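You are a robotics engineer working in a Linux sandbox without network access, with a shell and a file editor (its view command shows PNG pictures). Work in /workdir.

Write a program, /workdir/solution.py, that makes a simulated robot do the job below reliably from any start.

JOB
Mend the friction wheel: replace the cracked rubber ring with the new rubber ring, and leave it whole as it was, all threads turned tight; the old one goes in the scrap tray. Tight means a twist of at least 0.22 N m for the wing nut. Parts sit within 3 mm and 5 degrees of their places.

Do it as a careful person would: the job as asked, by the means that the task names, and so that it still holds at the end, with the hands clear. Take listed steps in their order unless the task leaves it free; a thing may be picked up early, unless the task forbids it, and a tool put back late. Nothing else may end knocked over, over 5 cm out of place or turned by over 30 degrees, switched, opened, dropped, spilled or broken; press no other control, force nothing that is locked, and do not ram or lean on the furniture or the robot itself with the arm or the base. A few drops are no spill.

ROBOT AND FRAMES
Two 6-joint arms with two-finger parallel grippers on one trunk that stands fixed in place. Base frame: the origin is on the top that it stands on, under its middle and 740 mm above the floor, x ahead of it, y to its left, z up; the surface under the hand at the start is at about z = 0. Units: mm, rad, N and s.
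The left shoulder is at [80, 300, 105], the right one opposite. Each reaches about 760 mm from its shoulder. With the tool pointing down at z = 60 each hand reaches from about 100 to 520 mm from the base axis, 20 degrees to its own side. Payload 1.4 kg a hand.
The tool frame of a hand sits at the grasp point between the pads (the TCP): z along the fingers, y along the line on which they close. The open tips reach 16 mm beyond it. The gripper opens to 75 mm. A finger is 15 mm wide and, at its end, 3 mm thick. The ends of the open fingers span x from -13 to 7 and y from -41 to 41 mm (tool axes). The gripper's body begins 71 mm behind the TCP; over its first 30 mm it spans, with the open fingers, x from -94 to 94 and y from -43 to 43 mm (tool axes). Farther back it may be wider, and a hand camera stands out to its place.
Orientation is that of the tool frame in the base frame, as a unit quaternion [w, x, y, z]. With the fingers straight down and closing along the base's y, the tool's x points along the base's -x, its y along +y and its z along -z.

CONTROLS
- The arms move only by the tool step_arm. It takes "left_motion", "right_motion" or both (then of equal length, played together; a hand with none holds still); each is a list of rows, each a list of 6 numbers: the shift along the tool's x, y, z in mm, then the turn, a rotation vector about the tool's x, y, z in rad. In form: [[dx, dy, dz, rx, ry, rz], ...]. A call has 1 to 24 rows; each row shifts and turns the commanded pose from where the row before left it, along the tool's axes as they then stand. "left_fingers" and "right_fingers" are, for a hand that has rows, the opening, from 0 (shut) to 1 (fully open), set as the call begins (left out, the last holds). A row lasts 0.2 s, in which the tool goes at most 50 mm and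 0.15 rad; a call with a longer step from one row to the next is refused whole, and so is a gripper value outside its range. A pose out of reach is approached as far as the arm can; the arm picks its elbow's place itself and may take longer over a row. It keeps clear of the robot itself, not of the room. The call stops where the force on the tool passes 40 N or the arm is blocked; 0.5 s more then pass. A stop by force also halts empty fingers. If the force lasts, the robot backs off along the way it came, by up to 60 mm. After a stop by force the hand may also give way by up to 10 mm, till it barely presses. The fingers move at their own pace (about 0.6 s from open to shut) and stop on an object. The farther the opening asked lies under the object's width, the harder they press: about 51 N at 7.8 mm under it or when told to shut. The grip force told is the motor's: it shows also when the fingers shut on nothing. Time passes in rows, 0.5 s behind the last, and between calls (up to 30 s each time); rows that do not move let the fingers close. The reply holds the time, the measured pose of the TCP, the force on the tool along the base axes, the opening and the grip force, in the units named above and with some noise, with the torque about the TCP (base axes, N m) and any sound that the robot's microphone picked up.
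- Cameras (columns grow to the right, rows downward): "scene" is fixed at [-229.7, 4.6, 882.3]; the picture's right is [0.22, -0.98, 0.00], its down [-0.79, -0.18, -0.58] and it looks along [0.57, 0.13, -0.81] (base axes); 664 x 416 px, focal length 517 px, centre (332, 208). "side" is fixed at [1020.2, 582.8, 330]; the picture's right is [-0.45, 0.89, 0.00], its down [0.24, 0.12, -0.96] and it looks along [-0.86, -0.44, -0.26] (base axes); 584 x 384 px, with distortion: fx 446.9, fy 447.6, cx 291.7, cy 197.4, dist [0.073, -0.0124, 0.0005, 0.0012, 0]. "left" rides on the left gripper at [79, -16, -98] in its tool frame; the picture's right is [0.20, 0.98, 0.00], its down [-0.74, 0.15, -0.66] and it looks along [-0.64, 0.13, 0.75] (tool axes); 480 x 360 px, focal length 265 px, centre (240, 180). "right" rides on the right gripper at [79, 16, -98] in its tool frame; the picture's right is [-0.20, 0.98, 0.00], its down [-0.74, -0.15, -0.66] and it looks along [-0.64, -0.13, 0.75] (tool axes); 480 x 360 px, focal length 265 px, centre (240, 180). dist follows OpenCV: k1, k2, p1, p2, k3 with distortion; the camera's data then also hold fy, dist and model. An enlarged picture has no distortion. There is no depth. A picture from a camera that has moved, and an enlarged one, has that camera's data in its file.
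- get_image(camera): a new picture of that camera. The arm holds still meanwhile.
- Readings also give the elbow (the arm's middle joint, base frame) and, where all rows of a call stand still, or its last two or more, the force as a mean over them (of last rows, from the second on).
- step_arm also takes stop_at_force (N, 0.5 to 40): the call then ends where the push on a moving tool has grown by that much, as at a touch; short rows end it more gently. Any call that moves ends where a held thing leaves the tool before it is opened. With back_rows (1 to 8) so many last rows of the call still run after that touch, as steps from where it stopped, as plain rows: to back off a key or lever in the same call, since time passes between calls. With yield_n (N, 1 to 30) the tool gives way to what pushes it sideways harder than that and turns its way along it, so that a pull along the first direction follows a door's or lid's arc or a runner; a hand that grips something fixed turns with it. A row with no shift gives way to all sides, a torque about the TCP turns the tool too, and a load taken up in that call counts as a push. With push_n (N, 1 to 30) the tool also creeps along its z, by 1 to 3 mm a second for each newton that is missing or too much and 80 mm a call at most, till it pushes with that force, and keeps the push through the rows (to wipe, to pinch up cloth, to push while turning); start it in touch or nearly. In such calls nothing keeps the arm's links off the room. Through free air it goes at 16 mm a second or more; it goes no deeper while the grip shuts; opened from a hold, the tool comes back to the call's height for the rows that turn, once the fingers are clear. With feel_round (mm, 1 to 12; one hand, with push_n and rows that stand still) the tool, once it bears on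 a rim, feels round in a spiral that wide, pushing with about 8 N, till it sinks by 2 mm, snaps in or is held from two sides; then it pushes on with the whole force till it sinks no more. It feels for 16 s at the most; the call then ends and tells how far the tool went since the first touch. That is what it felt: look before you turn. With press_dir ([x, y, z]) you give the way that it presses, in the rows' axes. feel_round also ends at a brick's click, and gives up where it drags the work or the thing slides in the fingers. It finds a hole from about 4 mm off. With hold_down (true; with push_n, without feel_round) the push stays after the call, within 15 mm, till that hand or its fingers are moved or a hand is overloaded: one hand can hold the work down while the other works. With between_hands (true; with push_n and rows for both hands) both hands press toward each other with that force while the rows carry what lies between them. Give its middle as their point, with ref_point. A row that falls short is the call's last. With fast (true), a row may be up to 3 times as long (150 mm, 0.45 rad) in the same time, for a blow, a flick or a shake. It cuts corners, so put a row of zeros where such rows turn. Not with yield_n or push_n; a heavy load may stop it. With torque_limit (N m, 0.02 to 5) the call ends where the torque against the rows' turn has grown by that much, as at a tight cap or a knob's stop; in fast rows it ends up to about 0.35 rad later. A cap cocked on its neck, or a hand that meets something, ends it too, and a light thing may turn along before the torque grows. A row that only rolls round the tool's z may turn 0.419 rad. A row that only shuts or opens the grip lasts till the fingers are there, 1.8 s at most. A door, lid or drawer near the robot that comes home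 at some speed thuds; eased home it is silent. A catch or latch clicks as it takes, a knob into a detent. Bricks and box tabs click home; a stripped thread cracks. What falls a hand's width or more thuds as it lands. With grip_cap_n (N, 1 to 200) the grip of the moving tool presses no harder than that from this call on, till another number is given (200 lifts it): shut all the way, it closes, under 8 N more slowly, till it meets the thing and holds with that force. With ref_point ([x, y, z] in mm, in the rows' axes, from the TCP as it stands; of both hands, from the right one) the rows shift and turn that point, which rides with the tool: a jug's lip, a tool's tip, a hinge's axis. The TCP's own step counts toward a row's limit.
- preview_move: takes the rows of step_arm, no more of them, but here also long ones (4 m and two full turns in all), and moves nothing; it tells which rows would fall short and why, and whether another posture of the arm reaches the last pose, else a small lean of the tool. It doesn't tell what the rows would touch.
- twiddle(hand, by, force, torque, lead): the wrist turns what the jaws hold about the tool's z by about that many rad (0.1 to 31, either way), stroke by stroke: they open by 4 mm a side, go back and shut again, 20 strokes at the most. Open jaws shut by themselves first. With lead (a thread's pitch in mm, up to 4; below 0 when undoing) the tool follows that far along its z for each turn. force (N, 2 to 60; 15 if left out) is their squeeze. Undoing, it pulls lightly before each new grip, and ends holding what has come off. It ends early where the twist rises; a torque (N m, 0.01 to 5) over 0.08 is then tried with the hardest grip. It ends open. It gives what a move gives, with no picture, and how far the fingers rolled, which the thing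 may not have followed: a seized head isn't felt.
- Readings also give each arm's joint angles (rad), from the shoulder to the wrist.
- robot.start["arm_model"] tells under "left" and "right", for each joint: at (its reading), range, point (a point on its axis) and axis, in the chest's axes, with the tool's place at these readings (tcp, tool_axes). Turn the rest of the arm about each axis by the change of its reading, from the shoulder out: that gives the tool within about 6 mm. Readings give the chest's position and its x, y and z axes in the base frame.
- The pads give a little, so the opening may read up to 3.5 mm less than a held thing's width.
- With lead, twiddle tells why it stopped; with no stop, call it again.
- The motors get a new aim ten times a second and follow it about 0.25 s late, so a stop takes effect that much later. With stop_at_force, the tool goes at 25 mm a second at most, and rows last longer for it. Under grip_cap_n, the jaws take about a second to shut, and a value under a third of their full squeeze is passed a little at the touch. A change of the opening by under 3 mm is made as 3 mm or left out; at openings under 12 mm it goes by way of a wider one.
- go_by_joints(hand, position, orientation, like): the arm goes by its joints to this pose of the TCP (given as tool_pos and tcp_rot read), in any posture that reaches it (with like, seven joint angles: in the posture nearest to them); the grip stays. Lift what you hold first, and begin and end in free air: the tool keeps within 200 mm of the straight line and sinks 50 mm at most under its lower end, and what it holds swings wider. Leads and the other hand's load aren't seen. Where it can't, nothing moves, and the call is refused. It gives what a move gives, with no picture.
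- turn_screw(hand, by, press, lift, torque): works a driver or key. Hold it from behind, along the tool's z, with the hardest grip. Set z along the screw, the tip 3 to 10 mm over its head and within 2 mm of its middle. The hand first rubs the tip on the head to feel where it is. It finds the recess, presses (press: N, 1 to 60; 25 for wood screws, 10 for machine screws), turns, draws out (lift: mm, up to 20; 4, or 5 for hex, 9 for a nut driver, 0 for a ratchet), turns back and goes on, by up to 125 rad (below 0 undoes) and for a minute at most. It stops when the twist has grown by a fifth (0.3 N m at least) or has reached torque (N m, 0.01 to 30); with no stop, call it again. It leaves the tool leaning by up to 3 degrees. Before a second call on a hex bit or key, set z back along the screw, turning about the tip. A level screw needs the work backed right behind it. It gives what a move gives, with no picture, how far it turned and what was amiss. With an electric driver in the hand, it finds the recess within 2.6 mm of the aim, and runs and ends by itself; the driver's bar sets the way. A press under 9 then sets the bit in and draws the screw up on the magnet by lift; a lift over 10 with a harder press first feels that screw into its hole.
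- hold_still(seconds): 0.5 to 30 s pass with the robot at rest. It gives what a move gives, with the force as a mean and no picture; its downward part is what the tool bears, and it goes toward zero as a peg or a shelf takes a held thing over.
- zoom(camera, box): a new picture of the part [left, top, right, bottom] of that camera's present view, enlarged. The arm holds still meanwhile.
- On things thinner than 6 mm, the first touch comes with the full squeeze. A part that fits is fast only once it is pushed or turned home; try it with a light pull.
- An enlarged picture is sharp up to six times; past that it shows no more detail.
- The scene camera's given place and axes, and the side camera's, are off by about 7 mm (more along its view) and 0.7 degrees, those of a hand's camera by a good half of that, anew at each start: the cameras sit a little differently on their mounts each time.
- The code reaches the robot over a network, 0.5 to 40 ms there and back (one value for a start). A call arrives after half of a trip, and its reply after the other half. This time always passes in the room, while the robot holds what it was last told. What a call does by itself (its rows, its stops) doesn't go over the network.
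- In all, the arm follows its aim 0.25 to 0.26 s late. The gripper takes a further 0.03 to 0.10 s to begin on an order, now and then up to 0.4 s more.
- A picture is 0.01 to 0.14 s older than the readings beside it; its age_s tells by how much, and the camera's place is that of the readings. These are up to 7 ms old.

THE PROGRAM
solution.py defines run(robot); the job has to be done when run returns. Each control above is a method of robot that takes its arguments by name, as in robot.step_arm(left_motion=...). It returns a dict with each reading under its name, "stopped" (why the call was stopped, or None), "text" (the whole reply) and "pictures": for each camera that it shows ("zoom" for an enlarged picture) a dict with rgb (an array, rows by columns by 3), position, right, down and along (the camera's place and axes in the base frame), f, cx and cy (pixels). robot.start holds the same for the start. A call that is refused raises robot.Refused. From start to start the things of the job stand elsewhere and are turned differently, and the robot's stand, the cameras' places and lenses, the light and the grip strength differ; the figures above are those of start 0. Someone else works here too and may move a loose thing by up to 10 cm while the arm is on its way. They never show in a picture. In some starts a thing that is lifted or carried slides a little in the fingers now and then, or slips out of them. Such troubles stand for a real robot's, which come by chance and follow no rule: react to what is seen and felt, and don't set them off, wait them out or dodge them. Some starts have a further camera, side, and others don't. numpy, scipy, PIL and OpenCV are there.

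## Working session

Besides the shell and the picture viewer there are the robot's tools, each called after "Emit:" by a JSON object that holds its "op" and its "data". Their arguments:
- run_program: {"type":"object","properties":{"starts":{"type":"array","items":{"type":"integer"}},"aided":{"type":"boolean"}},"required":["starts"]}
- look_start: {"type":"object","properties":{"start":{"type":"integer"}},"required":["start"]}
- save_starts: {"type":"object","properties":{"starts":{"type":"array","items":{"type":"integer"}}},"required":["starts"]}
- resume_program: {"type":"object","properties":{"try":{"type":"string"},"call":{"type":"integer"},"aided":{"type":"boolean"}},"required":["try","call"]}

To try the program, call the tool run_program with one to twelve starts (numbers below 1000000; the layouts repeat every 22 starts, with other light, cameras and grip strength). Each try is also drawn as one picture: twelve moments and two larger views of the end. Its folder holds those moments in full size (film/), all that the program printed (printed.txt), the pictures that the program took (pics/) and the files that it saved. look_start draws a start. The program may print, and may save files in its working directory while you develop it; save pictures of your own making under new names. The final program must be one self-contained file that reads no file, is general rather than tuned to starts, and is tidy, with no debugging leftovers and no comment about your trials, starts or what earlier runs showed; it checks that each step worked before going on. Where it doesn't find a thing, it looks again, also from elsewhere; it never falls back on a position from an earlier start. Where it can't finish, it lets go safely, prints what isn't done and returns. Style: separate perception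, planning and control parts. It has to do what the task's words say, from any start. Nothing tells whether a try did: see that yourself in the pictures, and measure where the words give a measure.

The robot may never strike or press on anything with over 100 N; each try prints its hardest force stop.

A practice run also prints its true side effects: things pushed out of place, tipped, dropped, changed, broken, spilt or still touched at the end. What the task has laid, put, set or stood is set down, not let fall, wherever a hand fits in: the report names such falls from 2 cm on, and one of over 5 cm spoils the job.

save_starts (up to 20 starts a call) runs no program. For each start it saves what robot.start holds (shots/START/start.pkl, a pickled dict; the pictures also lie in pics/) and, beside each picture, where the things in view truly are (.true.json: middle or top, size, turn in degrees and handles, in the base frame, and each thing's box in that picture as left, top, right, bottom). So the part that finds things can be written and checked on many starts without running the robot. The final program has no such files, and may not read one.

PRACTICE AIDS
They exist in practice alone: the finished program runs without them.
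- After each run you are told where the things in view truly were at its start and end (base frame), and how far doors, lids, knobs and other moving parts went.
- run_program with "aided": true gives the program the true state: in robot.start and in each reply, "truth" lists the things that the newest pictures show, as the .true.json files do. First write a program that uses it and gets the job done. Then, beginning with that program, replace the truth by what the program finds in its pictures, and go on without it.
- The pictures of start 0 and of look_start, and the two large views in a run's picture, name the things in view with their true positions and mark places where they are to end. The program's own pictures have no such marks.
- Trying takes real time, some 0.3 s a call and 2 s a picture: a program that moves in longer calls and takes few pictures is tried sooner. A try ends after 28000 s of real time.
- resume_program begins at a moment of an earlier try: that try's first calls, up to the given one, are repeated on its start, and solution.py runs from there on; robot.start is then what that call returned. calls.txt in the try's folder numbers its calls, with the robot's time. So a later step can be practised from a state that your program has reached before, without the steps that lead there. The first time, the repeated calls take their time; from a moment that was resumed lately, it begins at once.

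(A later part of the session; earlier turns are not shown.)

```bash
cd /workdir; grep -A6 CRASH runs/018_start1/out.txt; tail -12 runs/018_start1/out.txt; for s in 0 2 8 11 13 21 20; do echo "--- $s"; grep -A16 "===== lay" runs/018_start$s/out.txt | cut -c1-220; done; grep SLIP runs/018*/out.txt
```

```text
[348 650s] CRASH Traceback (most recent call last):
  File "solution.py", line 1655, in run
    try: _run(robot)
         ~~~~^^^^^^^
  File "solution.py", line 1631, in run
    DEBUG.step(job, steps)  # dev
    ~~~~~~~~~~^^^^^^^^^^^^
  File "solution.py", line 1655, in run
    try: _run(robot)
         ~~~~^^^^^^^
  File "solution.py", line 1631, in run
    DEBUG.step(job, steps)  # dev
    ~~~~~~~~~~^^^^^^^^^^^^
  File "solution.py", line 170, in step
    _pk.dump(DEBUG.dump(job)|{'left':len(steps)},open('ck_%d.pkl'%len(steps),'wb'))
    ~~~~~~~~^^^^^^^^^^^^^^^^^^^^^^^^^^^^^^^^^^^^^^^^^^^^^^^^^^^^^^^^^^^^^^^^^^^^^^^
_pickle.PicklingError: Can't pickle <class '<run_path>.Wrench'>: import of module '<run_path>' failed

[348 650s] real 1000.9266452789307
--- 0
[250 490s] ===== lay the cracked ring in the scrap tray (ck 10)
[252 494s] locate tray 0.92 [422.6 336.4  -2.6] yaw 34 tilt 1.3 [([446, 331, 15], -147.0, 0)]
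[252 494s] plan old ring (0.0, 1, 0, 0) roll 0
[254 497s] close [312.4  94.3  29.5] yaw -39 tilt 0.2 [([332, 92, 38], -135.0, 0)]
[258 502s] ring up  o 16.6 F [-0.3  0.8 -1.6] T -0.02 p [356.1 146.9  75.1] h -12 [([337, 90, 63], -133.0, 0)]
[261 507s] refit [ 0.3 -0.5  1.   0.2  0.5 -0. ]
[261 507s] tray None [([446, 331, 15], -147.0, 0)]
[264 511s] locate tray 0.72 [422.5 335.1  -2.2] yaw 33 tilt 1.3 [([446, 331, 15], -147.0, 0)]
[266 514s] refit None
[276 522s] put old ring gap 22.3  o 74.9 F [3.3 0.8 6.2] T 0.0 p [413.5 401.2  44. ] h -11 [([445, 336, 12], -88.0, 0)]
[276 522s] MISSED the old ring didn't go down into its place
[279 525s] refit None
[279 525s] tray [424.1 334.9  -3.8] yaw 33 tilt 1.0 [([446, 331, 15], -147.0, 0)]
[289 533s] put old ring gap 22.1  o 74.9 F [ 0.4 -1.1  5.8] T 0.0 p [413.1 402.4  43.9] h -11 [([445, 336, 12], -88.0, 0)]
[289 533s] MISSED the old ring didn't go down into its place
[292 536s] refit None
[292 536s] tray [424.6 334.4  -3.8] yaw 33 tilt 1.0 [([446, 331, 15], -147.0, 0)]
--- 2
[213 476s] ===== lay the cracked ring in the scrap tray (ck 10)
[217 480s] locate tray 0.93 [491.3 267.8  -0.3] yaw 13 tilt 0.3 [([492, 270, 15], -167.0, 0)]
[217 480s] plan old ring (0.0, 1, 0, 2) roll 0
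[219 483s] close [298.  126.9  31.6] yaw -36 tilt 0.3 [([297, 127, 38], -135.0, 0)]
[226 491s] ring up  o 15.6 F [-0.2  0.2 -3.4] T 0.01 p [337.3 183.2  78.9] h -13 [([299, 126, 67], -134.0, 0)]
[229 496s] refit [ 1.6  0.3  0.8 -0.4  0.5 -0. ]
[229 496s] tray None [([492, 270, 15], -167.0, 0)]
[232 500s] locate tray 0.71 [491.  266.6  -1.9] yaw 12 tilt 0.1 [([492, 270, 15], -167.0, 0)]
[234 505s] refit None
[243 512s] put old ring gap 29.6  o 74.8 F [ 2.7 -1.3  5. ] T -0.03 p [493.7 334.6  49.1] h -9 [([493, 271, 12], -92.0, 0)]
[243 512s] MISSED the old ring didn't go down into its place
[246 515s] refit None
[246 515s] tray [494.6 268.    1.6] yaw 13 tilt 0.2 [([492, 270, 15], -167.0, 0)]
[253 521s] put old ring gap 30.1  o 75.0 F [6.2 0.3 4.9] T -0.04 p [494.2 333.1  49.6] h -9 [([493, 272, 12], -92.0, 0)]
[253 521s] MISSED the old ring didn't go down into its place
[256 524s] refit None
[256 524s] tray [494.5 268.8   1.9] yaw 13 tilt 0.2 [([492, 270, 15], -167.0, 0)]
--- 8
[203 428s] ===== lay the cracked ring in the scrap tray (ck 10)
[205 430s] locate tray 0.95 [639.4 312.3   3.3] yaw 61 tilt 0.4 [([653, 319, 15], -118.0, 0)]
[205 430s] plan old ring (0.55, -1, 2, 0) roll 10
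[207 437s] close [428.9 196.8  30.7] yaw -5 tilt 0.2 [([438, 198, 38], -135.0, 0)]
[210 442s] ring up  o 16.4 F [ 2.2 -1.9 -2.1] T 0.01 p [414.2 131.1  74.7] h 20 [([434, 198, 64], -134.0, 2)]
[213 447s] refit [-2.6 -1.2  0.1  0.1  0.2 -0. ]
[213 447s] tray [670.3 307.2  -5.2] yaw 62 tilt 0.7 [([653, 319, 15], -118.0, 0)]
[216 452s] locate tray 0.73 [639.9 313.9   2.6] yaw 62 tilt 0.3 [([653, 319, 15], -118.0, 0)]
[218 457s] refit None
[224 462s] put old ring gap 25.8  o 75.0 F [ 0.5 -0.6  1.9] T -0.01 p [638.9 246.6  50.8] h 7 [([638, 313, 12], -128.0, 0)]
[224 462s] MISSED the old ring didn't go down into its place
[227 466s] refit None
[227 466s] tray [646.2 312.9   4.8] yaw 61 tilt 0.4 [([653, 319, 15], -118.0, 0)]
[235 472s] put old ring gap 26.1  o 75.0 F [1.2 0.  1.2] T -0.02 p [638.9 247.5  51.1] h 6 [([638, 313, 12], -128.0, 0)]
[235 472s] MISSED the old ring didn't go down into its place
[238 475s] refit None
[238 475s] tray [646.5 313.5   4.7] yaw 62 tilt 0.3 [([653, 319, 15], -118.0, 0)]
--- 11
[206 430s] ===== lay the cracked ring in the scrap tray (ck 10)
[208 433s] locate tray 0.96 [561.1 354.6   1.2] yaw 31 tilt 0.4 [([572, 349, 15], -148.0, 0)]
[208 433s] plan old ring (0.0, 1, 0, 10) roll 0
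[210 437s] close [322.8 167.3  31.7] yaw -27 tilt 0.9 [([332, 163, 38], -135.0, 0)]
[214 442s] ring up  o 16.3 F [-0.2  0.3 -1.1] T -0.01 p [355.1 227.   78.8] h -13 [([337, 161, 64], -134.0, 0)]
[217 448s] refit [ 1.2  0.2 -0.1 -0.2  0.2 -0. ]
[217 448s] tray None [([572, 349, 15], -148.0, 0)]
[220 452s] locate tray 0.74 [560.8 351.7   0.5] yaw 31 tilt 0.4 [([572, 349, 15], -148.0, 0)]
[222 457s] refit None
[230 463s] put old ring gap 16.6  o 74.8 F [4.4 0.5 5.3] T -0.01 p [498.2 376.9  41.2] h 56 [([565, 352, 12], -41.0, 0)]
[230 463s] MISSED the old ring didn't go down into its place
[233 467s] refit None
[233 467s] tray None [([572, 349, 15], -148.0, 0)]
[236 471s] locate tray 0.73 [561.3 351.    0.5] yaw 31 tilt 0.4 [([572, 349, 15], -148.0, 0)]
[238 476s] refit None
[246 482s] put old ring gap 16.5  o 74.8 F [5.7 2.  3.5] T -0.03 p [498.5 374.7  41. ] h 56 [([565, 352, 12], -41.0, 0)]
[246 482s] MISSED the old ring didn't go down into its place
--- 13
[214 450s] ===== lay the cracked ring in the scrap tray (ck 10)
[218 456s] locate tray 0.97 [485.3 300.8   0. ] yaw 44 tilt 0.2 [([514, 309, 15], -135.0, 0)]
[218 456s] plan old ring (0.0, 1, 0, 0) roll 0
[220 459s] close [337.4 122.8  30. ] yaw -32 tilt 0.5 [([368, 127, 38], -135.0, 0)]
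[227 466s] ring up  o 15.0 F [ 0.9 -0.4 -1.3] T 0.03 p [373.6 181.1  80.7] h -12 [([371, 126, 68], -132.0, 0)]
[230 471s] refit [ 0.4  0.3  0.9 -0.1  0.7 -0. ]
[230 471s] tray None [([514, 309, 15], -135.0, 0)]
[232 476s] TEXT ['left hand out of reach, approached as far as the arm can: row 13 (row 13: joint 4 at its end (1 is at the shoulder); short by 29.0 mm and 0.017 rad)'] 75.0
[235 477s] locate tray 0.67 [484.3 300.8   0.2] yaw 44 tilt 0.6 [([514, 309, 15], -135.0, 0)]
[237 481s] refit None
[248 490s] put old ring gap 17.7  o 75.0 F [2.3 0.2 6.5] T 0.01 p [481.1 367.9  40.4] h -10 [([560, 317, 32], -99.0, 16)]
[248 490s] MISSED the old ring didn't go down into its place
[250 492s] TEXT ['left hand out of reach, approached as far as the arm can: row 1 (row 1: joint 4 at its end (1 is at the shoulder); short by 6.0 mm and 0.035 rad)'] 75.0
[250 492s] MISSED the arm was held up: out of reach
[251 493s] TEXT ['left hand out of reach, approached as far as the arm can: row 1 (row 1: joint 4 at its end (1 is at the shoulder); short by 8.0 mm and 0.0 rad)'] 75.0
[252 494s] TEXT ['left hand out of reach, approached as far as the arm can: row 1 (row 1: joint 4 at its end (1 is at the shoulder); short by 18.0 mm and 0.087 rad)'] 75.0
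[252 494s] MISSED the arm was held up: out of reach
--- 21
[212 440s] ===== lay the cracked ring in the scrap tray (ck 10)
[216 445s] locate tray 0.96 [271.   76.8   2.4] yaw 55 tilt 0.9 [([260, 81, 15], -35.0, 0)]
[216 445s] plan old ring (0.0, 1, 0, 2) roll 0
[218 448s] close [ 377.5 -128.4   32.2] yaw 28 tilt 0.3 [([368, -127, 38], -45.0, 0)]
[222 453s] ring up  o 16.7 F [-1.8 -0.3 -1.7] T 0.0 p [346.  -68.4  78.4] h -11 [([371, -125, 64], -44.0, 0)]
[225 457s] refit [ 1.   0.9  0.5  0.2  0.3 -0. ]
[225 457s] tray None [([260, 81, 15], -35.0, 0)]
[230 463s] locate tray 0.74 [270.8  77.1   2.4] yaw 55 tilt 0.7 [([260, 81, 15], -35.0, 0)]
[232 466s] refit None
[239 472s] put old ring gap 26.8  o 75.0 F [2.8 2.6 5.4] T -0.05 p [205.9  96.9  53.2] h 0 [([258, 80, 12], -1.0, 0)]
[239 472s] MISSED the old ring didn't go down into its place
[242 475s] refit None
[242 475s] tray [269.8  81.9   5.2] yaw 55 tilt 0.7 [([260, 81, 15], -35.0, 0)]
[248 480s] put old ring gap 27.1  o 75.0 F [0.7 2.1 5.7] T -0.05 p [205.9  96.9  53.4] h 0 [([258, 80, 12], -1.0, 0)]
[248 480s] MISSED the old ring didn't go down into its place
[251 483s] refit None
[251 483s] tray [271.1  82.2   5.9] yaw 55 tilt 0.7 [([260, 81, 15], -35.0, 0)]
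--- 20
[261 513s] ===== lay the cracked ring in the scrap tray (ck 10)
[263 515s] locate tray 0.95 [509.4 391.   -1.5] yaw 17 tilt 0.1 [([518, 392, 15], -162.0, 0)]
[263 515s] plan old ring (0.0, 1, 0, 5) roll 0
[265 519s] close [360.9 125.4  31. ] yaw -30 tilt 0.2 [([368, 127, 38], -135.0, 0)]
[272 526s] ring up  o 15.1 F [-0.9 -0.1 -1.4] T -0.03 p [395.9 182.7  78.5] h -11 [([373, 124, 68], -132.0, 0)]
[275 532s] refit [ 0.9  0.3  1.7  0.2  1.3 -0. ]
[275 532s] tray None [([518, 392, 15], -162.0, 0)]
[278 536s] locate tray 0.72 [510.3 388.   -1.1] yaw 17 tilt 0.2 [([518, 392, 15], -162.0, 0)]
[280 541s] refit None
[287 546s] put old ring gap 30.5  o 74.7 F [3.8 0.7 6.9] T 0.0 p [473.3 444.6  48.6] h 11 [([518, 397, 12], -60.0, 0)]
[287 546s] MISSED the old ring didn't go down into its place
[290 550s] refit None
[290 550s] tray None [([518, 392, 15], -162.0, 0)]
[293 554s] locate tray 0.72 [510.9 389.2  -1.4] yaw 17 tilt 0.1 [([518, 392, 15], -162.0, 0)]
[295 559s] refit None
[302 564s] put old ring gap 31.3  o 74.7 F [2.5 0.1 5.7] T 0.0 p [473.7 445.4  48.9] h 11 [([518, 397, 12], -60.0, 0)]
[302 564s] MISSED the old ring didn't go down into its place
runs/018_start9/out.txt:[276 532s] SLIP plate [410.4 380.7  71.3] yaw 13 tilt 1.4 [([413, 376, 10], -101.0, 0)]
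runs/018_start9/out.txt:[285 543s] SLIP plate [412.6 377.   73.6] yaw 20 tilt 1.6 [([415, 379, 10], -100.0, 0)]
```

```bash
cd /workdir && wc -l src/*.py dev/*.py && cat src/p0*.py src/p4*.py
```

```text
   125 src/p0.py
   450 src/p1.py
   218 src/p2.py
   362 src/p3.py
   439 src/p4.py
    17 dev/b.py
    45 dev/ba.py
    16 dev/cams.py
    16 dev/col.py
    46 dev/dbg.py
    23 dev/dead.py
    16 dev/e1.py
    26 dev/e2.py
    40 dev/e3.py
    46 dev/e4.py
    29 dev/e5.py
    47 dev/e6.py
    14 dev/err.py
    88 dev/fba.py
    24 dev/fing.py
    18 dev/g1.py
    32 dev/g2.py
    38 dev/head.py
    23 dev/hull.py
    47 dev/kin.py
    14 dev/lay.py
    14 dev/lg.py
   410 dev/lib.py
    23 dev/load.py
    33 dev/mods.py
    10 dev/mont.py
    12 dev/mt.py
    29 dev/play.py
    16 dev/reach.py
    62 dev/rec.py
    15 dev/resp.py
     6 dev/t1.py
    13 dev/t3.py
    16 dev/t_fine.py
    17 dev/t_fine2.py
    26 dev/t_held.py
    15 dev/t_map.py
    23 dev/t_nut.py
    21 dev/t_plan.py
    13 dev/t_spot.py
    18 dev/tail.py
    13 dev/v1.py
    87 dev/vis0.py
    27 dev/wing.py
    26 dev/x10.py
    21 dev/x11.py
    71 dev/x7.py
    53 dev/x8.py
    24 dev/x9.py
    21 dev/xh.py
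  3394 total
"""Replaces the rubber ring of the friction wheel.

One arm undoes the three wing nuts, parks them and the clamp plate on the table, lays the
cracked ring in the scrap tray, seats the new ring, and puts the plate and the nuts back.
The other arm only helps to search, and fetches the new ring if that lies out of reach.

Units are mm, rad, N and N m. A pose is a 4 x 4 matrix. The origin of a part lies in the
middle of its underside; that of the wheel lies on the table, with x towards a stud.
"""
from collections import namedtuple
from functools import cached_property, partial

import cv2
import numpy as np
from scipy.optimize import least_squares
from scipy.spatial.transform import Rotation

# --------------------------------------------------------------------------------------
# Dimensions
# --------------------------------------------------------------------------------------

DISC_R, DISC_TOP = 68.0, 30.0
STUD_ANGLES = np.arange(3) * 2 * np.pi / 3
STUDS = 45.0 * np.stack([np.cos(STUD_ANGLES), np.sin(STUD_ANGLES), np.zeros(3)], 1)
STUD_R, STUD_TOP, STUD_TOP_R, PITCH = 4.0, 58.5, 3.1, 1.25
STUD_HEAD = np.array([(STUD_R, 57.4), (STUD_TOP_R, STUD_TOP)])
RING_R, RING_WALL_R, RING_H = 76.0, 68.0, 16.0
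RING_SECTION = np.array([(60, 0.7), (60.7, 0), (70, 0), (73.2, 1.6), (75.2, 4.5), (76, 8),
                         (75.2, 11.5), (73.2, 14.4), (70, 16), (60.7, 16), (60, 15.3)])
PLATE_SEAT = DISC_TOP + RING_H
PLATE_R, PLATE_H, PLATE_EDGE, HOLE_R = 68.0, 2.5, 1.5, 4.7
HUB_R, HUB_BORE, HUB_TOP = 12.45, 9.3, 20.6
NUT_SEAT = PLATE_SEAT + PLATE_H
NUT_R, NUT_BORE, NUT_H, WING_R = 6.7, 4.4, 10.0, 18.0
WING_CREST = np.array([(8.5, 12.5), (10, 15), (11.5, 17.5), (13.2, 18.5), (15, 19.5), (16.2, 18.5)])
TRAY_HALF, TRAY_FLOOR, TRAY_RIM = 100.0, 4.0, 30.0
TRAY_SECTION = np.array([(95, 0), (TRAY_HALF, TRAY_RIM)])
TIP, FULL_OPENING = 16.0, 75.0


# --------------------------------------------------------------------------------------
# Geometry
# --------------------------------------------------------------------------------------

def frame(rotation, position):
    pose = np.eye(4)
    pose[:3, :3], pose[:3, 3] = rotation, position
    return pose


def apply(pose, points):
    return np.asarray(points, float) @ pose[:3, :3].T + pose[:3, 3]


def invert(pose):
    return frame(pose[:3, :3].T, -pose[:3, :3].T @ pose[:3, 3])


def turn(vector):
    return cv2.Rodrigues(np.asarray(vector, float))[0]


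def from_step(step):
    return frame(turn(step[3:6]), step[:3])


def to_step(pose):
    return np.r_[pose[:3, 3], Rotation.from_matrix(pose[:3, :3]).as_rotvec()]


def shift(x=0.0, y=0.0, z=0.0):
    return frame(np.eye(3), [x, y, z])


def spin(angle):
    return frame(turn([0, 0, angle]), [0, 0, 0])


def flat(position, yaw=0.0):
    return frame(turn([0, 0, yaw]), position)


def at_height(point, height):
    return np.array([point[0], point[1], height], float)


def facing(pose, yaw):
    """This pose turned about its own z to a yaw."""
    return pose @ spin(yaw - yaw_of(pose))


def tool_down(position, heading, lean=0.0):
    """A tool that points down, its camera facing the heading and its fingers leaning that way."""
    return frame(turn([0, 0, heading]) @ turn([0, -lean, 0]) @ np.diag([-1.0, 1.0, -1.0]), position)


def yaw_of(pose):
    return np.arctan2(pose[1, 0], pose[0, 0])


def tilt_of(pose):
    return np.arccos(np.clip(pose[2, 2], -1, 1))


def heading_of(tool):
    return np.arctan2(-tool[0, 1], tool[1, 1])


def wrap(angle, period=2 * np.pi):
    return (angle + period / 2) % period - period / 2


def direction(angle):
    return np.stack([np.cos(angle), np.sin(angle), np.zeros_like(angle)], -1)


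def apart(first, second):
    """The level distance between points."""
    return np.linalg.norm(np.asarray(first)[..., :2] - np.asarray(second)[..., :2], axis=-1)


def orthonormal(matrix):
    u, _, v = np.linalg.svd(matrix)
    return u @ v


# --------------------------------------------------------------------------------------
# The job
# --------------------------------------------------------------------------------------

# Offsets to try in turn when a part comes to rest on a stud instead of going over it.
NEAR_MISSES = [np.zeros(3)] + [radius * direction(angle) for radius in (1.6, 3.0) for angle in np.radians([0, 180, 60, 240, 120, 300])]
RING_OPENING, HUB_WIDTH, HUB_OPENING = 34.0, 26.5, 45.0


class Job:
    def __init__(self, robot):
        self.link = Link(robot)
        self.arm, self.helper = Arm(self.link, "left"), Arm(self.link, "right")
        self.shoulders = [self.arm.kinematics.shoulder, self.helper.kinematics.shoulder]
        self.table = Table(self.shoulders)
        self.scene_balance = colour_balance(robot.start["pictures"]["scene"]["rgb"])
        self.first_scene = Picture(robot.start["pictures"]["scene"], self.scene_balance)
        self.studs, self.threaded, self.plate_on_wheel = {}, {}, True

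    @property
    def wheel(self):
        return self.table.things["wheel"]

    def steps(self):
        return [("find the wheel", self.get_ready), ("find the tray", self.survey), ("find the new ring", self.fetch_new_ring),
                ("find room for the clamp plate", self.reserve_room),
                *[(f"take off {nut}", partial(self.take_off_nut, nut)) for nut in NUTS],
                ("take off the clamp plate", self.take_off_plate),
                ("lay the cracked ring in the scrap tray", self.scrap_old_ring),
                ("seat the new ring", self.seat_new_ring),
                ("put the clamp plate back", self.seat_plate),
                *[(f"screw {nut} back on", partial(self.screw_on_nut, nut)) for nut in NUTS],
                *[(f"check that {nut} is tight", partial(self.screw_on_nut, nut)) for nut in NUTS],
                ("check the mended wheel", self.inspect)]

    def attempt(self, step, tries=6):
        for left in reversed(range(tries)):
            try:
                return step()
            except Missed as miss:
                DEBUG.p('MISSED', miss)  # dev
                if isinstance(miss, Slipped):
                    self.table.place(miss.name, flat(at_height(miss.pose[:3, 3], 0)))
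                if not left:
                    raise Failed(str(miss))

    # Looking

    def look(self, arm):
        picture = arm.look()
        self.table.note(picture)
        return picture

    def scene(self):
        return Picture(self.link.call("get_image", camera="scene")["pictures"]["scene"], self.scene_balance)

    def viewpoints(self, arm, name):
        """Where to look for a thing: where it last was, where the scene camera spots it, then all round."""
        if name in self.table.things:
            yield viewpoint(arm.kinematics, self.table.position(name), FINDERS[name].height)
        for take_picture in (lambda: self.first_scene, self.scene)[name in self.table.things:]:
            spot = FINDERS[name].spot(take_picture())
            if spot.score > 0.06:
                yield viewpoint(arm.kinematics, spot.position[:3], FINDERS[name].height)
        yield from lookouts(arm.kinematics)

    def locate(self, arm, name):
        """Finds a thing with a hand's camera."""
        finder = FINDERS[name]
        for view in self.viewpoints(arm, name):
            arm.travel(view, FULL_OPENING, roughly=True)
            picture = self.look(arm)
            spot = finder.spot(picture)
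            better = viewpoint(arm.kinematics, spot.position[:3], finder.height)
            if spot.score > 0.1 and apart(better[:3, 3], view[:3, 3]) > 35:
                arm.travel(better, roughly=True)
                picture = self.look(arm)
            pose = finder.find(picture)
            DEBUG.p('locate', name, '%.2f' % spot.score, DEBUG.desc(pose), DEBUG.truth(name))  # dev
            if pose is not None:
                self.table.place(name, pose)
                return pose
        raise Missed(f"the {name} is nowhere to be seen")

    def locate_nut(self, name):
        """Finds a nut that stands on the table, at its place or near it."""
        arm, place = self.arm, self.table.position(name)
        others = [self.table.position(other) for other in NUTS if other != name and other in self.table.things]
        for roll in (0.0, 1.2, -1.2):
            heading = arm.azimuth(place) + roll
            arm.travel(grip_from_above(flat(place), heading, 55), NUT_OPENING)
            nut = find_nut(arm.look(place + [0, 0, NUT_H], 35), place, 20, others)
            DEBUG.p('locate', name, DEBUG.desc(nut), DEBUG.nut(arm))  # dev
            if nut is not None:
                self.table.place(name, nut)
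                return nut
            arm.travel(grip_from_above(flat(place + 30 * direction(heading)), heading, 130), FULL_OPENING)
            spot = spot_nut(self.look(arm), self.table.position(name), 130, others)
            DEBUG.p('spot', name, spot)  # dev
            if spot.score > 0.15:
                place = spot.position
        raise Missed(f"{name} is nowhere to be seen")

    # Getting ready

    def get_ready(self):
        """Chooses the arm that is nearer to the wheel and calibrates it on views of the wheel."""
        spot = spot_wheel(self.first_scene)
        if spot.score < 0.1:
            self.arm.retreat()
            self.helper.retreat()
            spot = spot_wheel(self.scene())
        self.arm, self.helper = sorted((self.arm, self.helper), key=lambda arm: apart(arm.kinematics.shoulder, spot.position))
        arm, sightings = self.arm, []
        self.helper.retreat()
        arm.calibrate_camera()
        wheel = self.locate(arm, "wheel")
        centre = wheel[:3, 3]
        for roll, height, lean in ((0, 105, 0), (0.9, 102, 0), (1.7, 102, 0), (0, 115, 0.3), (-0.9, 102, 0), (-1.7, 102, 0)):
            arm.move(tool_down(centre + [0, 0, height], arm.azimuth(centre) + roll, lean), rest=2, opening=30)
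            picture = arm.look(centre + [0, 0, NUT_SEAT], 85)
            seen = find_wheel(picture)
            DEBUG.p('wheel', DEBUG.desc(seen))  # dev
            if seen is not None:
                seen = facing(seen, yaw_of(wheel) + wrap(yaw_of(seen) - yaw_of(wheel), 2 * np.pi / 3))
                sightings.append((arm.reached, invert(picture.pose) @ seen))
        if len(sightings) < 4:
            raise Missed("the wheel shows too poorly")
        self.table = Table(self.shoulders)
        self.table.place("wheel", arm.calibrate_joints(sightings, wheel))

    def survey(self):
        self.table.note(self.first_scene)
        self.locate(self.arm, "tray")
        for view in lookouts(self.arm.kinematics):
            self.arm.travel(view, FULL_OPENING, roughly=True)
            self.look(self.arm)

    def fetch_new_ring(self):
        """Finds the new ring; if it lies before the other arm, that one brings it nearer."""
        arm, helper, name = self.arm, self.helper, "new ring"
        if not helper.holds:
            try:
                ring = self.locate(arm, name)
                if apart(ring[:3, 3], helper.position) > 170 and apart(ring[:3, 3], arm.kinematics.shoulder) < 560:
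                    return ring
            except Missed:
                self.table.things.pop(name, None)
            arm.retreat()
            helper.calibrate_camera()
            self.pick_ring(helper, name, self.locate(helper, name), flat(self.handover_place(name)))
        place = flat(self.handover_place(name))
        self.put_ring(helper, name, self.hold_ring_over(helper, name, place)[0], 20)
        helper.retreat()
        return self.locate(arm, name)

    def handover_place(self, name):
        return self.free_place(name, np.mean(self.shoulders, 0) + [150, 0, 0], self.shoulders, 480)

    # Setting things down

    def free_place(self, name, near, shoulders, reach):
        place = self.table.parking_place(name, near, shoulders, reach)
        if place is None:
            raise Failed(f"there is no room on the table for the {name}")
        return place

    def reserve_room(self):
        self.table.place("plate", flat(self.free_place("plate", self.wheel[:3, 3], [self.arm.kinematics.shoulder], 370)))

    def park(self, name, opening):
        """Sets the thing in the hand down on a free part of the table."""
        arm = self.arm
        held = arm.pose @ arm.load
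        place = self.free_place(name, held[:3, 3], [arm.kinematics.shoulder], 370)
        pose = flat(place, yaw_of(held) + arm.azimuth(place) - heading_of(arm.pose))
        self.table.place(name, pose)
        arm.travel(shift(z=18) @ arm.holding_at(pose))
        gap = arm.lower(arm.holding_at(pose))
        DEBUG.state(arm, 'park %s gap %.1f' % (name, gap), name=name)  # dev
        if abs(gap) > 10:
            self.table.low &= self.table.distance(name, GRID) > 0
            raise Missed(f"the {name} didn't come to rest on the table")
        self.table.place(name, shift(z=gap) @ pose)
        arm.release(opening)

    # Taking the wheel apart

    def take_off_nut(self, name):
        arm = self.arm
        if name not in self.studs:
            self.studs[name] = self.sight_stud(NUTS.index(name))
            self.threaded[name] = Wrench(arm, name, self.studs[name], NUT_SEAT)
        if name in self.threaded:
            self.threaded[name].undo()
            DEBUG.state(arm, 'off at %.1f' % self.threaded[name].height, name=name)  # dev
            del self.threaded[name]
        if arm.holds:
            arm.rise()
            arm.refit_load(fit_held_nut, arm.look(apply(arm.pose, [0, 0, 12]), 20))
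            self.park(name, NUT_OPENING)
        self.locate_nut(name)

    def sight_stud(self, index):
        """The place of a stud as it is seen from the posture that works its nut."""
        arm, stud = self.arm, apply(self.wheel, STUDS[index])
        arm.travel(grip_from_above(flat(stud), arm.azimuth(stud), TRAVEL_HEIGHT), NUT_OPENING)
        picture = arm.look(apply(self.wheel, [0, 0, NUT_SEAT]), 85)
        fit = fit_outlines(picture, self.wheel, wheel_outlines(range(index, 3)), [8, 4, 2], [3, 3, 3, 0.01, 0.01, 0.01])
        DEBUG.p('stud', fit.support, fit.seen, apply(fit.pose, STUDS[index]) - stud)  # dev
        return apply(fit.pose, STUDS[index]) if fit.holds() else stud

    def pick_plate(self, plate):
        arm = self.arm
        grip = grip_from_above(plate, arm.azimuth(plate[:3, 3]), PLATE_H + GRIP_HEIGHT)
        arm.travel(shift(z=25) @ grip, HUB_OPENING)
        if plate[2, 3] < PLATE_SEAT / 2:
            plate = fit_plate(arm.look(), plate)
            if plate is None:
                raise Missed("the plate isn't where it was")
            grip = grip_from_above(plate, heading_of(grip), PLATE_H + GRIP_HEIGHT)
        arm.move(grip, pace=10)
        arm.settle(grip, 1.0)
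        arm.grasp("plate", plate, HUB_WIDTH)
        arm.move(shift(z=28) @ grip, pace=6, rest=0)
        arm.rise()
        DEBUG.state(arm, 'plate up', name='plate')  # dev

    def take_off_plate(self):
        arm = self.arm
        if not arm.holds and self.plate_on_wheel:
            self.pick_plate(self.wheel @ shift(z=PLATE_SEAT))
            self.plate_on_wheel = False
        if arm.holds:
            arm.refit_load(fit_plate, arm.look())
            self.park("plate", HUB_OPENING)
        self.locate(arm, "plate")
        self.table.place("old ring", self.wheel @ shift(z=DISC_TOP))

    # The rings

    def pick_ring(self, arm, name, ring, target):
        """Takes a ring by its wall, in a grasp that suits the target."""
        plan = plan_ring_move(arm, self.table, name, ring, target)
        if plan is None:
            raise Failed(f"the {self.arm.side} arm can't take the {name} to its place")
        held, ring = plan
        DEBUG.p('plan', name, DEBUG.plan, 'roll %.0f' % np.degrees(wrap(yaw_of(ring) - arm.azimuth(ring[:3, 3]))))  # dev
        arm.travel(shift(z=35) @ ring @ invert(held), RING_OPENING)
        seen = fit_ring(arm.look(), ring, RING_MASKS[name])
        DEBUG.p('close', DEBUG.desc(seen), DEBUG.truth(name))  # dev
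        if seen is None:
            raise Missed(f"the {name} isn't where it was")
        ring = facing(seen, yaw_of(ring))
        grip = ring @ invert(held)
        arm.move(grip, pace=10)
        arm.settle(grip, 1.2)
        arm.grasp(name, ring, RING_H)
        away = at_height(ring[:3, 3] - self.wheel[:3, 3], 0)
        if ring[2, 3] < DISC_TOP / 2 and np.linalg.norm(away) < 2 * RING_R + 8:
            grip = shift(*away * ((2 * RING_R + 8) / np.linalg.norm(away) - 1)) @ shift(z=6) @ grip
            arm.move(grip, pace=6)
        arm.move(shift(z=35) @ grip, pace=8, rest=0)
        DEBUG.state(arm, 'ring up', name=name)  # dev

    def hold_ring_over(self, arm, name, place):
        """Brings the ring in the hand over a place; returns the ring's pose there and the picture."""
        put = best_ring_turn(arm, self.table, name, place, arm.load).pose
        if put is None:
            raise Failed(f"the arm can't bring the {name} to its place")
        arm.travel(shift(z=40) @ arm.holding_at(put))
        picture = arm.look()
        arm.refit_load(partial(fit_ring, mask=RING_MASKS[name]), picture)
        return put, picture

    def put_ring(self, arm, name, put, slack=10):
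        arm.settle(shift(z=34) @ arm.holding_at(put), 1.0)
        gap = arm.lower(arm.holding_at(put), slack + 10)
        DEBUG.state(arm, 'put %s gap %.1f' % (name, gap), name=name)  # dev
        if abs(gap) > slack:
            raise Missed(f"the {name} didn't go down into its place")
        self.table.place(name, shift(z=gap) @ put)
        arm.release(RING_H + 12)
        arm.rise()

    def scrap_old_ring(self):
        arm, name = self.arm, "old ring"
        if not arm.holds:
            tray = self.locate(arm, "tray")
            if self.table.distance("tray", self.table.position(name)) < -60:
                return
            self.pick_ring(arm, name, self.table.things[name], tray @ shift(z=TRAY_FLOOR))
        for _ in range(3):
            expected = self.table.position("tray")
            put, picture = self.hold_ring_over(arm, name, self.table.things["tray"] @ shift(z=TRAY_FLOOR))
            tray = fit_tray(picture, self.table.things["tray"], 8.0)
            DEBUG.p('tray', DEBUG.desc(tray), DEBUG.truth('tray'))  # dev
            if tray is not None and apart(tray[:3, 3], expected) < 20:
                break
            self.locate(arm, "tray")
            if apart(self.table.position("tray"), expected) < 8:
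                put, _ = self.hold_ring_over(arm, name, self.table.things["tray"] @ shift(z=TRAY_FLOOR))
                break
        else:
            raise Missed("the tray isn't where it was")
        self.put_ring(arm, name, put, 14)

    def seat_new_ring(self):
        arm, name, seat = self.arm, "new ring", self.wheel @ shift(z=DISC_TOP)
        if not arm.holds:
            self.pick_ring(arm, name, self.fetch_new_ring(), seat)
        self.put_ring(arm, name, self.hold_ring_over(arm, name, seat)[0])
        arm.travel(viewpoint(arm.kinematics, seat[:3, 3]), FULL_OPENING)
        seen = fit_ring(arm.look(), seat, RING_MASKS[name])
        DEBUG.p('seated', None if seen is None else to_step(invert(seat) @ seen), DEBUG.truth(name))  # dev
        if seen is None or apart(seen[:3, 3], seat[:3, 3]) > 3.5 or tilt_of(seen) > 0.06:
            raise Missed("the new ring doesn't sit true")

    # Putting the wheel together

    def seat_plate(self):
        arm = self.arm
        if not arm.holds:
            self.pick_plate(self.locate(arm, "plate"))
        for offset in NEAR_MISSES:
            seats = [shift(*offset) @ self.wheel @ shift(z=PLATE_SEAT) @ spin(angle) for angle in STUD_ANGLES]
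            seat = min(seats, key=lambda seat: abs(wrap(heading_of(arm.holding_at(seat)) - arm.azimuth(seat[:3, 3]))))
            (arm.move if offset.any() else arm.travel)(shift(z=24) @ arm.holding_at(seat))
            arm.refit_load(fit_plate, arm.look())
            arm.settle(shift(z=18) @ arm.holding_at(seat))
            gap = arm.lower(arm.holding_at(seat))
            DEBUG.state(arm, 'plate gap %.1f' % gap, name='plate')  # dev
            if abs(gap) < 4:
                self.table.place("plate", seat)
                arm.release(HUB_OPENING)
                return
        raise Missed("the plate doesn't go over the studs")

    def pick_nut(self, name):
        arm, nut = self.arm, self.locate_nut(name)
        azimuth = arm.azimuth(nut[:3, 3])
        arm.move(grip_from_above(nut, azimuth + wrap(yaw_of(nut) - azimuth, np.pi), GRIP_HEIGHT + 24))
        arm.trim()
        nut = find_nut(arm.look(apply(nut, [0, 0, NUT_H]), 25), nut[:3, 3], 8)
        DEBUG.p('close', DEBUG.desc(nut), DEBUG.nut(arm))  # dev
        if nut is None:
            raise Missed(f"{name} isn't where it was")
        nut = facing(nut, heading_of(arm.aim) + wrap(yaw_of(nut) - heading_of(arm.aim), np.pi))
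        grip = grip_from_above(nut, yaw_of(nut), GRIP_HEIGHT - 1)
        arm.move(grip, pace=8)
        arm.settle(grip)
        arm.grasp(name, nut, NUT_WIDTH)

    def start_nut(self, name):
        """Sets the nut in the hand on its stud and turns it until a pull shows that the thread has caught."""
        arm, stud = self.arm, self.studs[name]
        azimuth = arm.azimuth(stud)

        def holding(place, height, roll):
            return arm.holding_at(flat(place + [0, 0, height], azimuth + roll))

        arm.travel(holding(stud, STUD_TOP + 26, ROLL_LIMIT))
        for offset in NEAR_MISSES:
            arm.refit_load(fit_held_nut, arm.look(apply(arm.pose, [0, 0, 12]), 20))
            place = stud
            for _ in range(2):
                arm.settle(holding(place + offset, STUD_TOP + 26, ROLL_LIMIT), 1.0, 2)
                seen = fit_stud(arm.look(place + [0, 0, STUD_TOP], 30), place)
                DEBUG.p('stud', None if seen is None else seen - stud)  # dev
                place = place if seen is None else seen
            place = place + offset
            arm.move(holding(place, STUD_TOP + 5, ROLL_LIMIT), pace=10)
            arm.settle(holding(place, STUD_TOP + 4, ROLL_LIMIT), 0.6)
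            gap = arm.lower(holding(place, STUD_TOP, ROLL_LIMIT))
            DEBUG.state(arm, 'nut gap %.1f' % gap, place + [0, 0, STUD_TOP + GRIP_HEIGHT], name=name)  # dev
            arm.move(holding(place, STUD_TOP + gap - 8, -np.pi / 2), swing=0.14, rest=0)
            rest = arm.position[2]
            arm.move(shift(z=18) @ arm.aim)
            DEBUG.state(arm, 'pull %.1f' % (arm.position[2] - rest), place + [0, 0, STUD_TOP + GRIP_HEIGHT], name=name)  # dev
            if arm.position[2] < rest + 3:
                arm.holds = None
                return
            arm.move(holding(stud, STUD_TOP + 26, -np.pi / 2), rest=0)
            arm.move(holding(stud, STUD_TOP + 26, ROLL_LIMIT))
        raise Missed(f"{name} doesn't take the thread")

    def screw_on_nut(self, name):
        arm = self.arm
        if name in self.threaded:
            self.threaded[name].engage(0.3)
        else:
            if not arm.holds:
                self.pick_nut(name)
            self.start_nut(name)
            del self.table.things[name]
            self.threaded[name] = Wrench(arm, name, self.studs[name], STUD_TOP - 2.8)
        wrench = self.threaded[name]
        wrench.tighten()
        DEBUG.state(arm, 'tight at %.1f' % wrench.height, name=name)  # dev
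        if wrench.height > NUT_SEAT + 2.5:
            wrench.undo()
            del self.threaded[name]
            raise Missed(f"{name} jams before it is down")
        wrench.height = NUT_SEAT
        arm.release(NUT_OPENING)

    def inspect(self):
        self.arm.travel(viewpoint(self.arm.kinematics, self.wheel[:3, 3]), FULL_OPENING)
        fit = fit_outlines(self.arm.look(), self.wheel, wheel_outlines(range(3)), [6, 3, 2], [3, 3, 3, 0.02, 0.02, 0.02])
        DEBUG.p('inspect', fit.support, fit.seen, to_step(invert(self.wheel) @ fit.pose))  # dev
        if not fit.holds() or fit.support[3:].min() < 8:
            raise Failed("the wheel doesn't look whole")

    def let_go(self):
        """Sets down what a hand still holds, and draws the hands back."""
        for arm in (self.arm, self.helper):
            if arm.holds:
                arm.lower(shift(z=-(arm.pose @ arm.load)[2, 3]) @ arm.pose)
            arm.release(max(arm.opening, min(arm.opening + 15, HUB_OPENING)))
            arm.retreat()


def run(robot):
    job = Job(robot)
    steps = job.steps()
    steps = DEBUG.begin(job, steps)  # dev
    try:
        while steps:
            DEBUG.step(job, steps)  # dev
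            job.attempt(steps[0][1])
            steps.pop(0)
    except (Failed, robot.Refused) as failure:
        print(f"Stopped, as {failure}. Not done: {'; '.join(name for name, _ in steps)}.")
        DEBUG.p('FAILED', failure)  # dev
    try:
        job.attempt(job.let_go)
    except (Failed, robot.Refused) as failure:
        print(f"The hands are not clear, as {failure}.")
```

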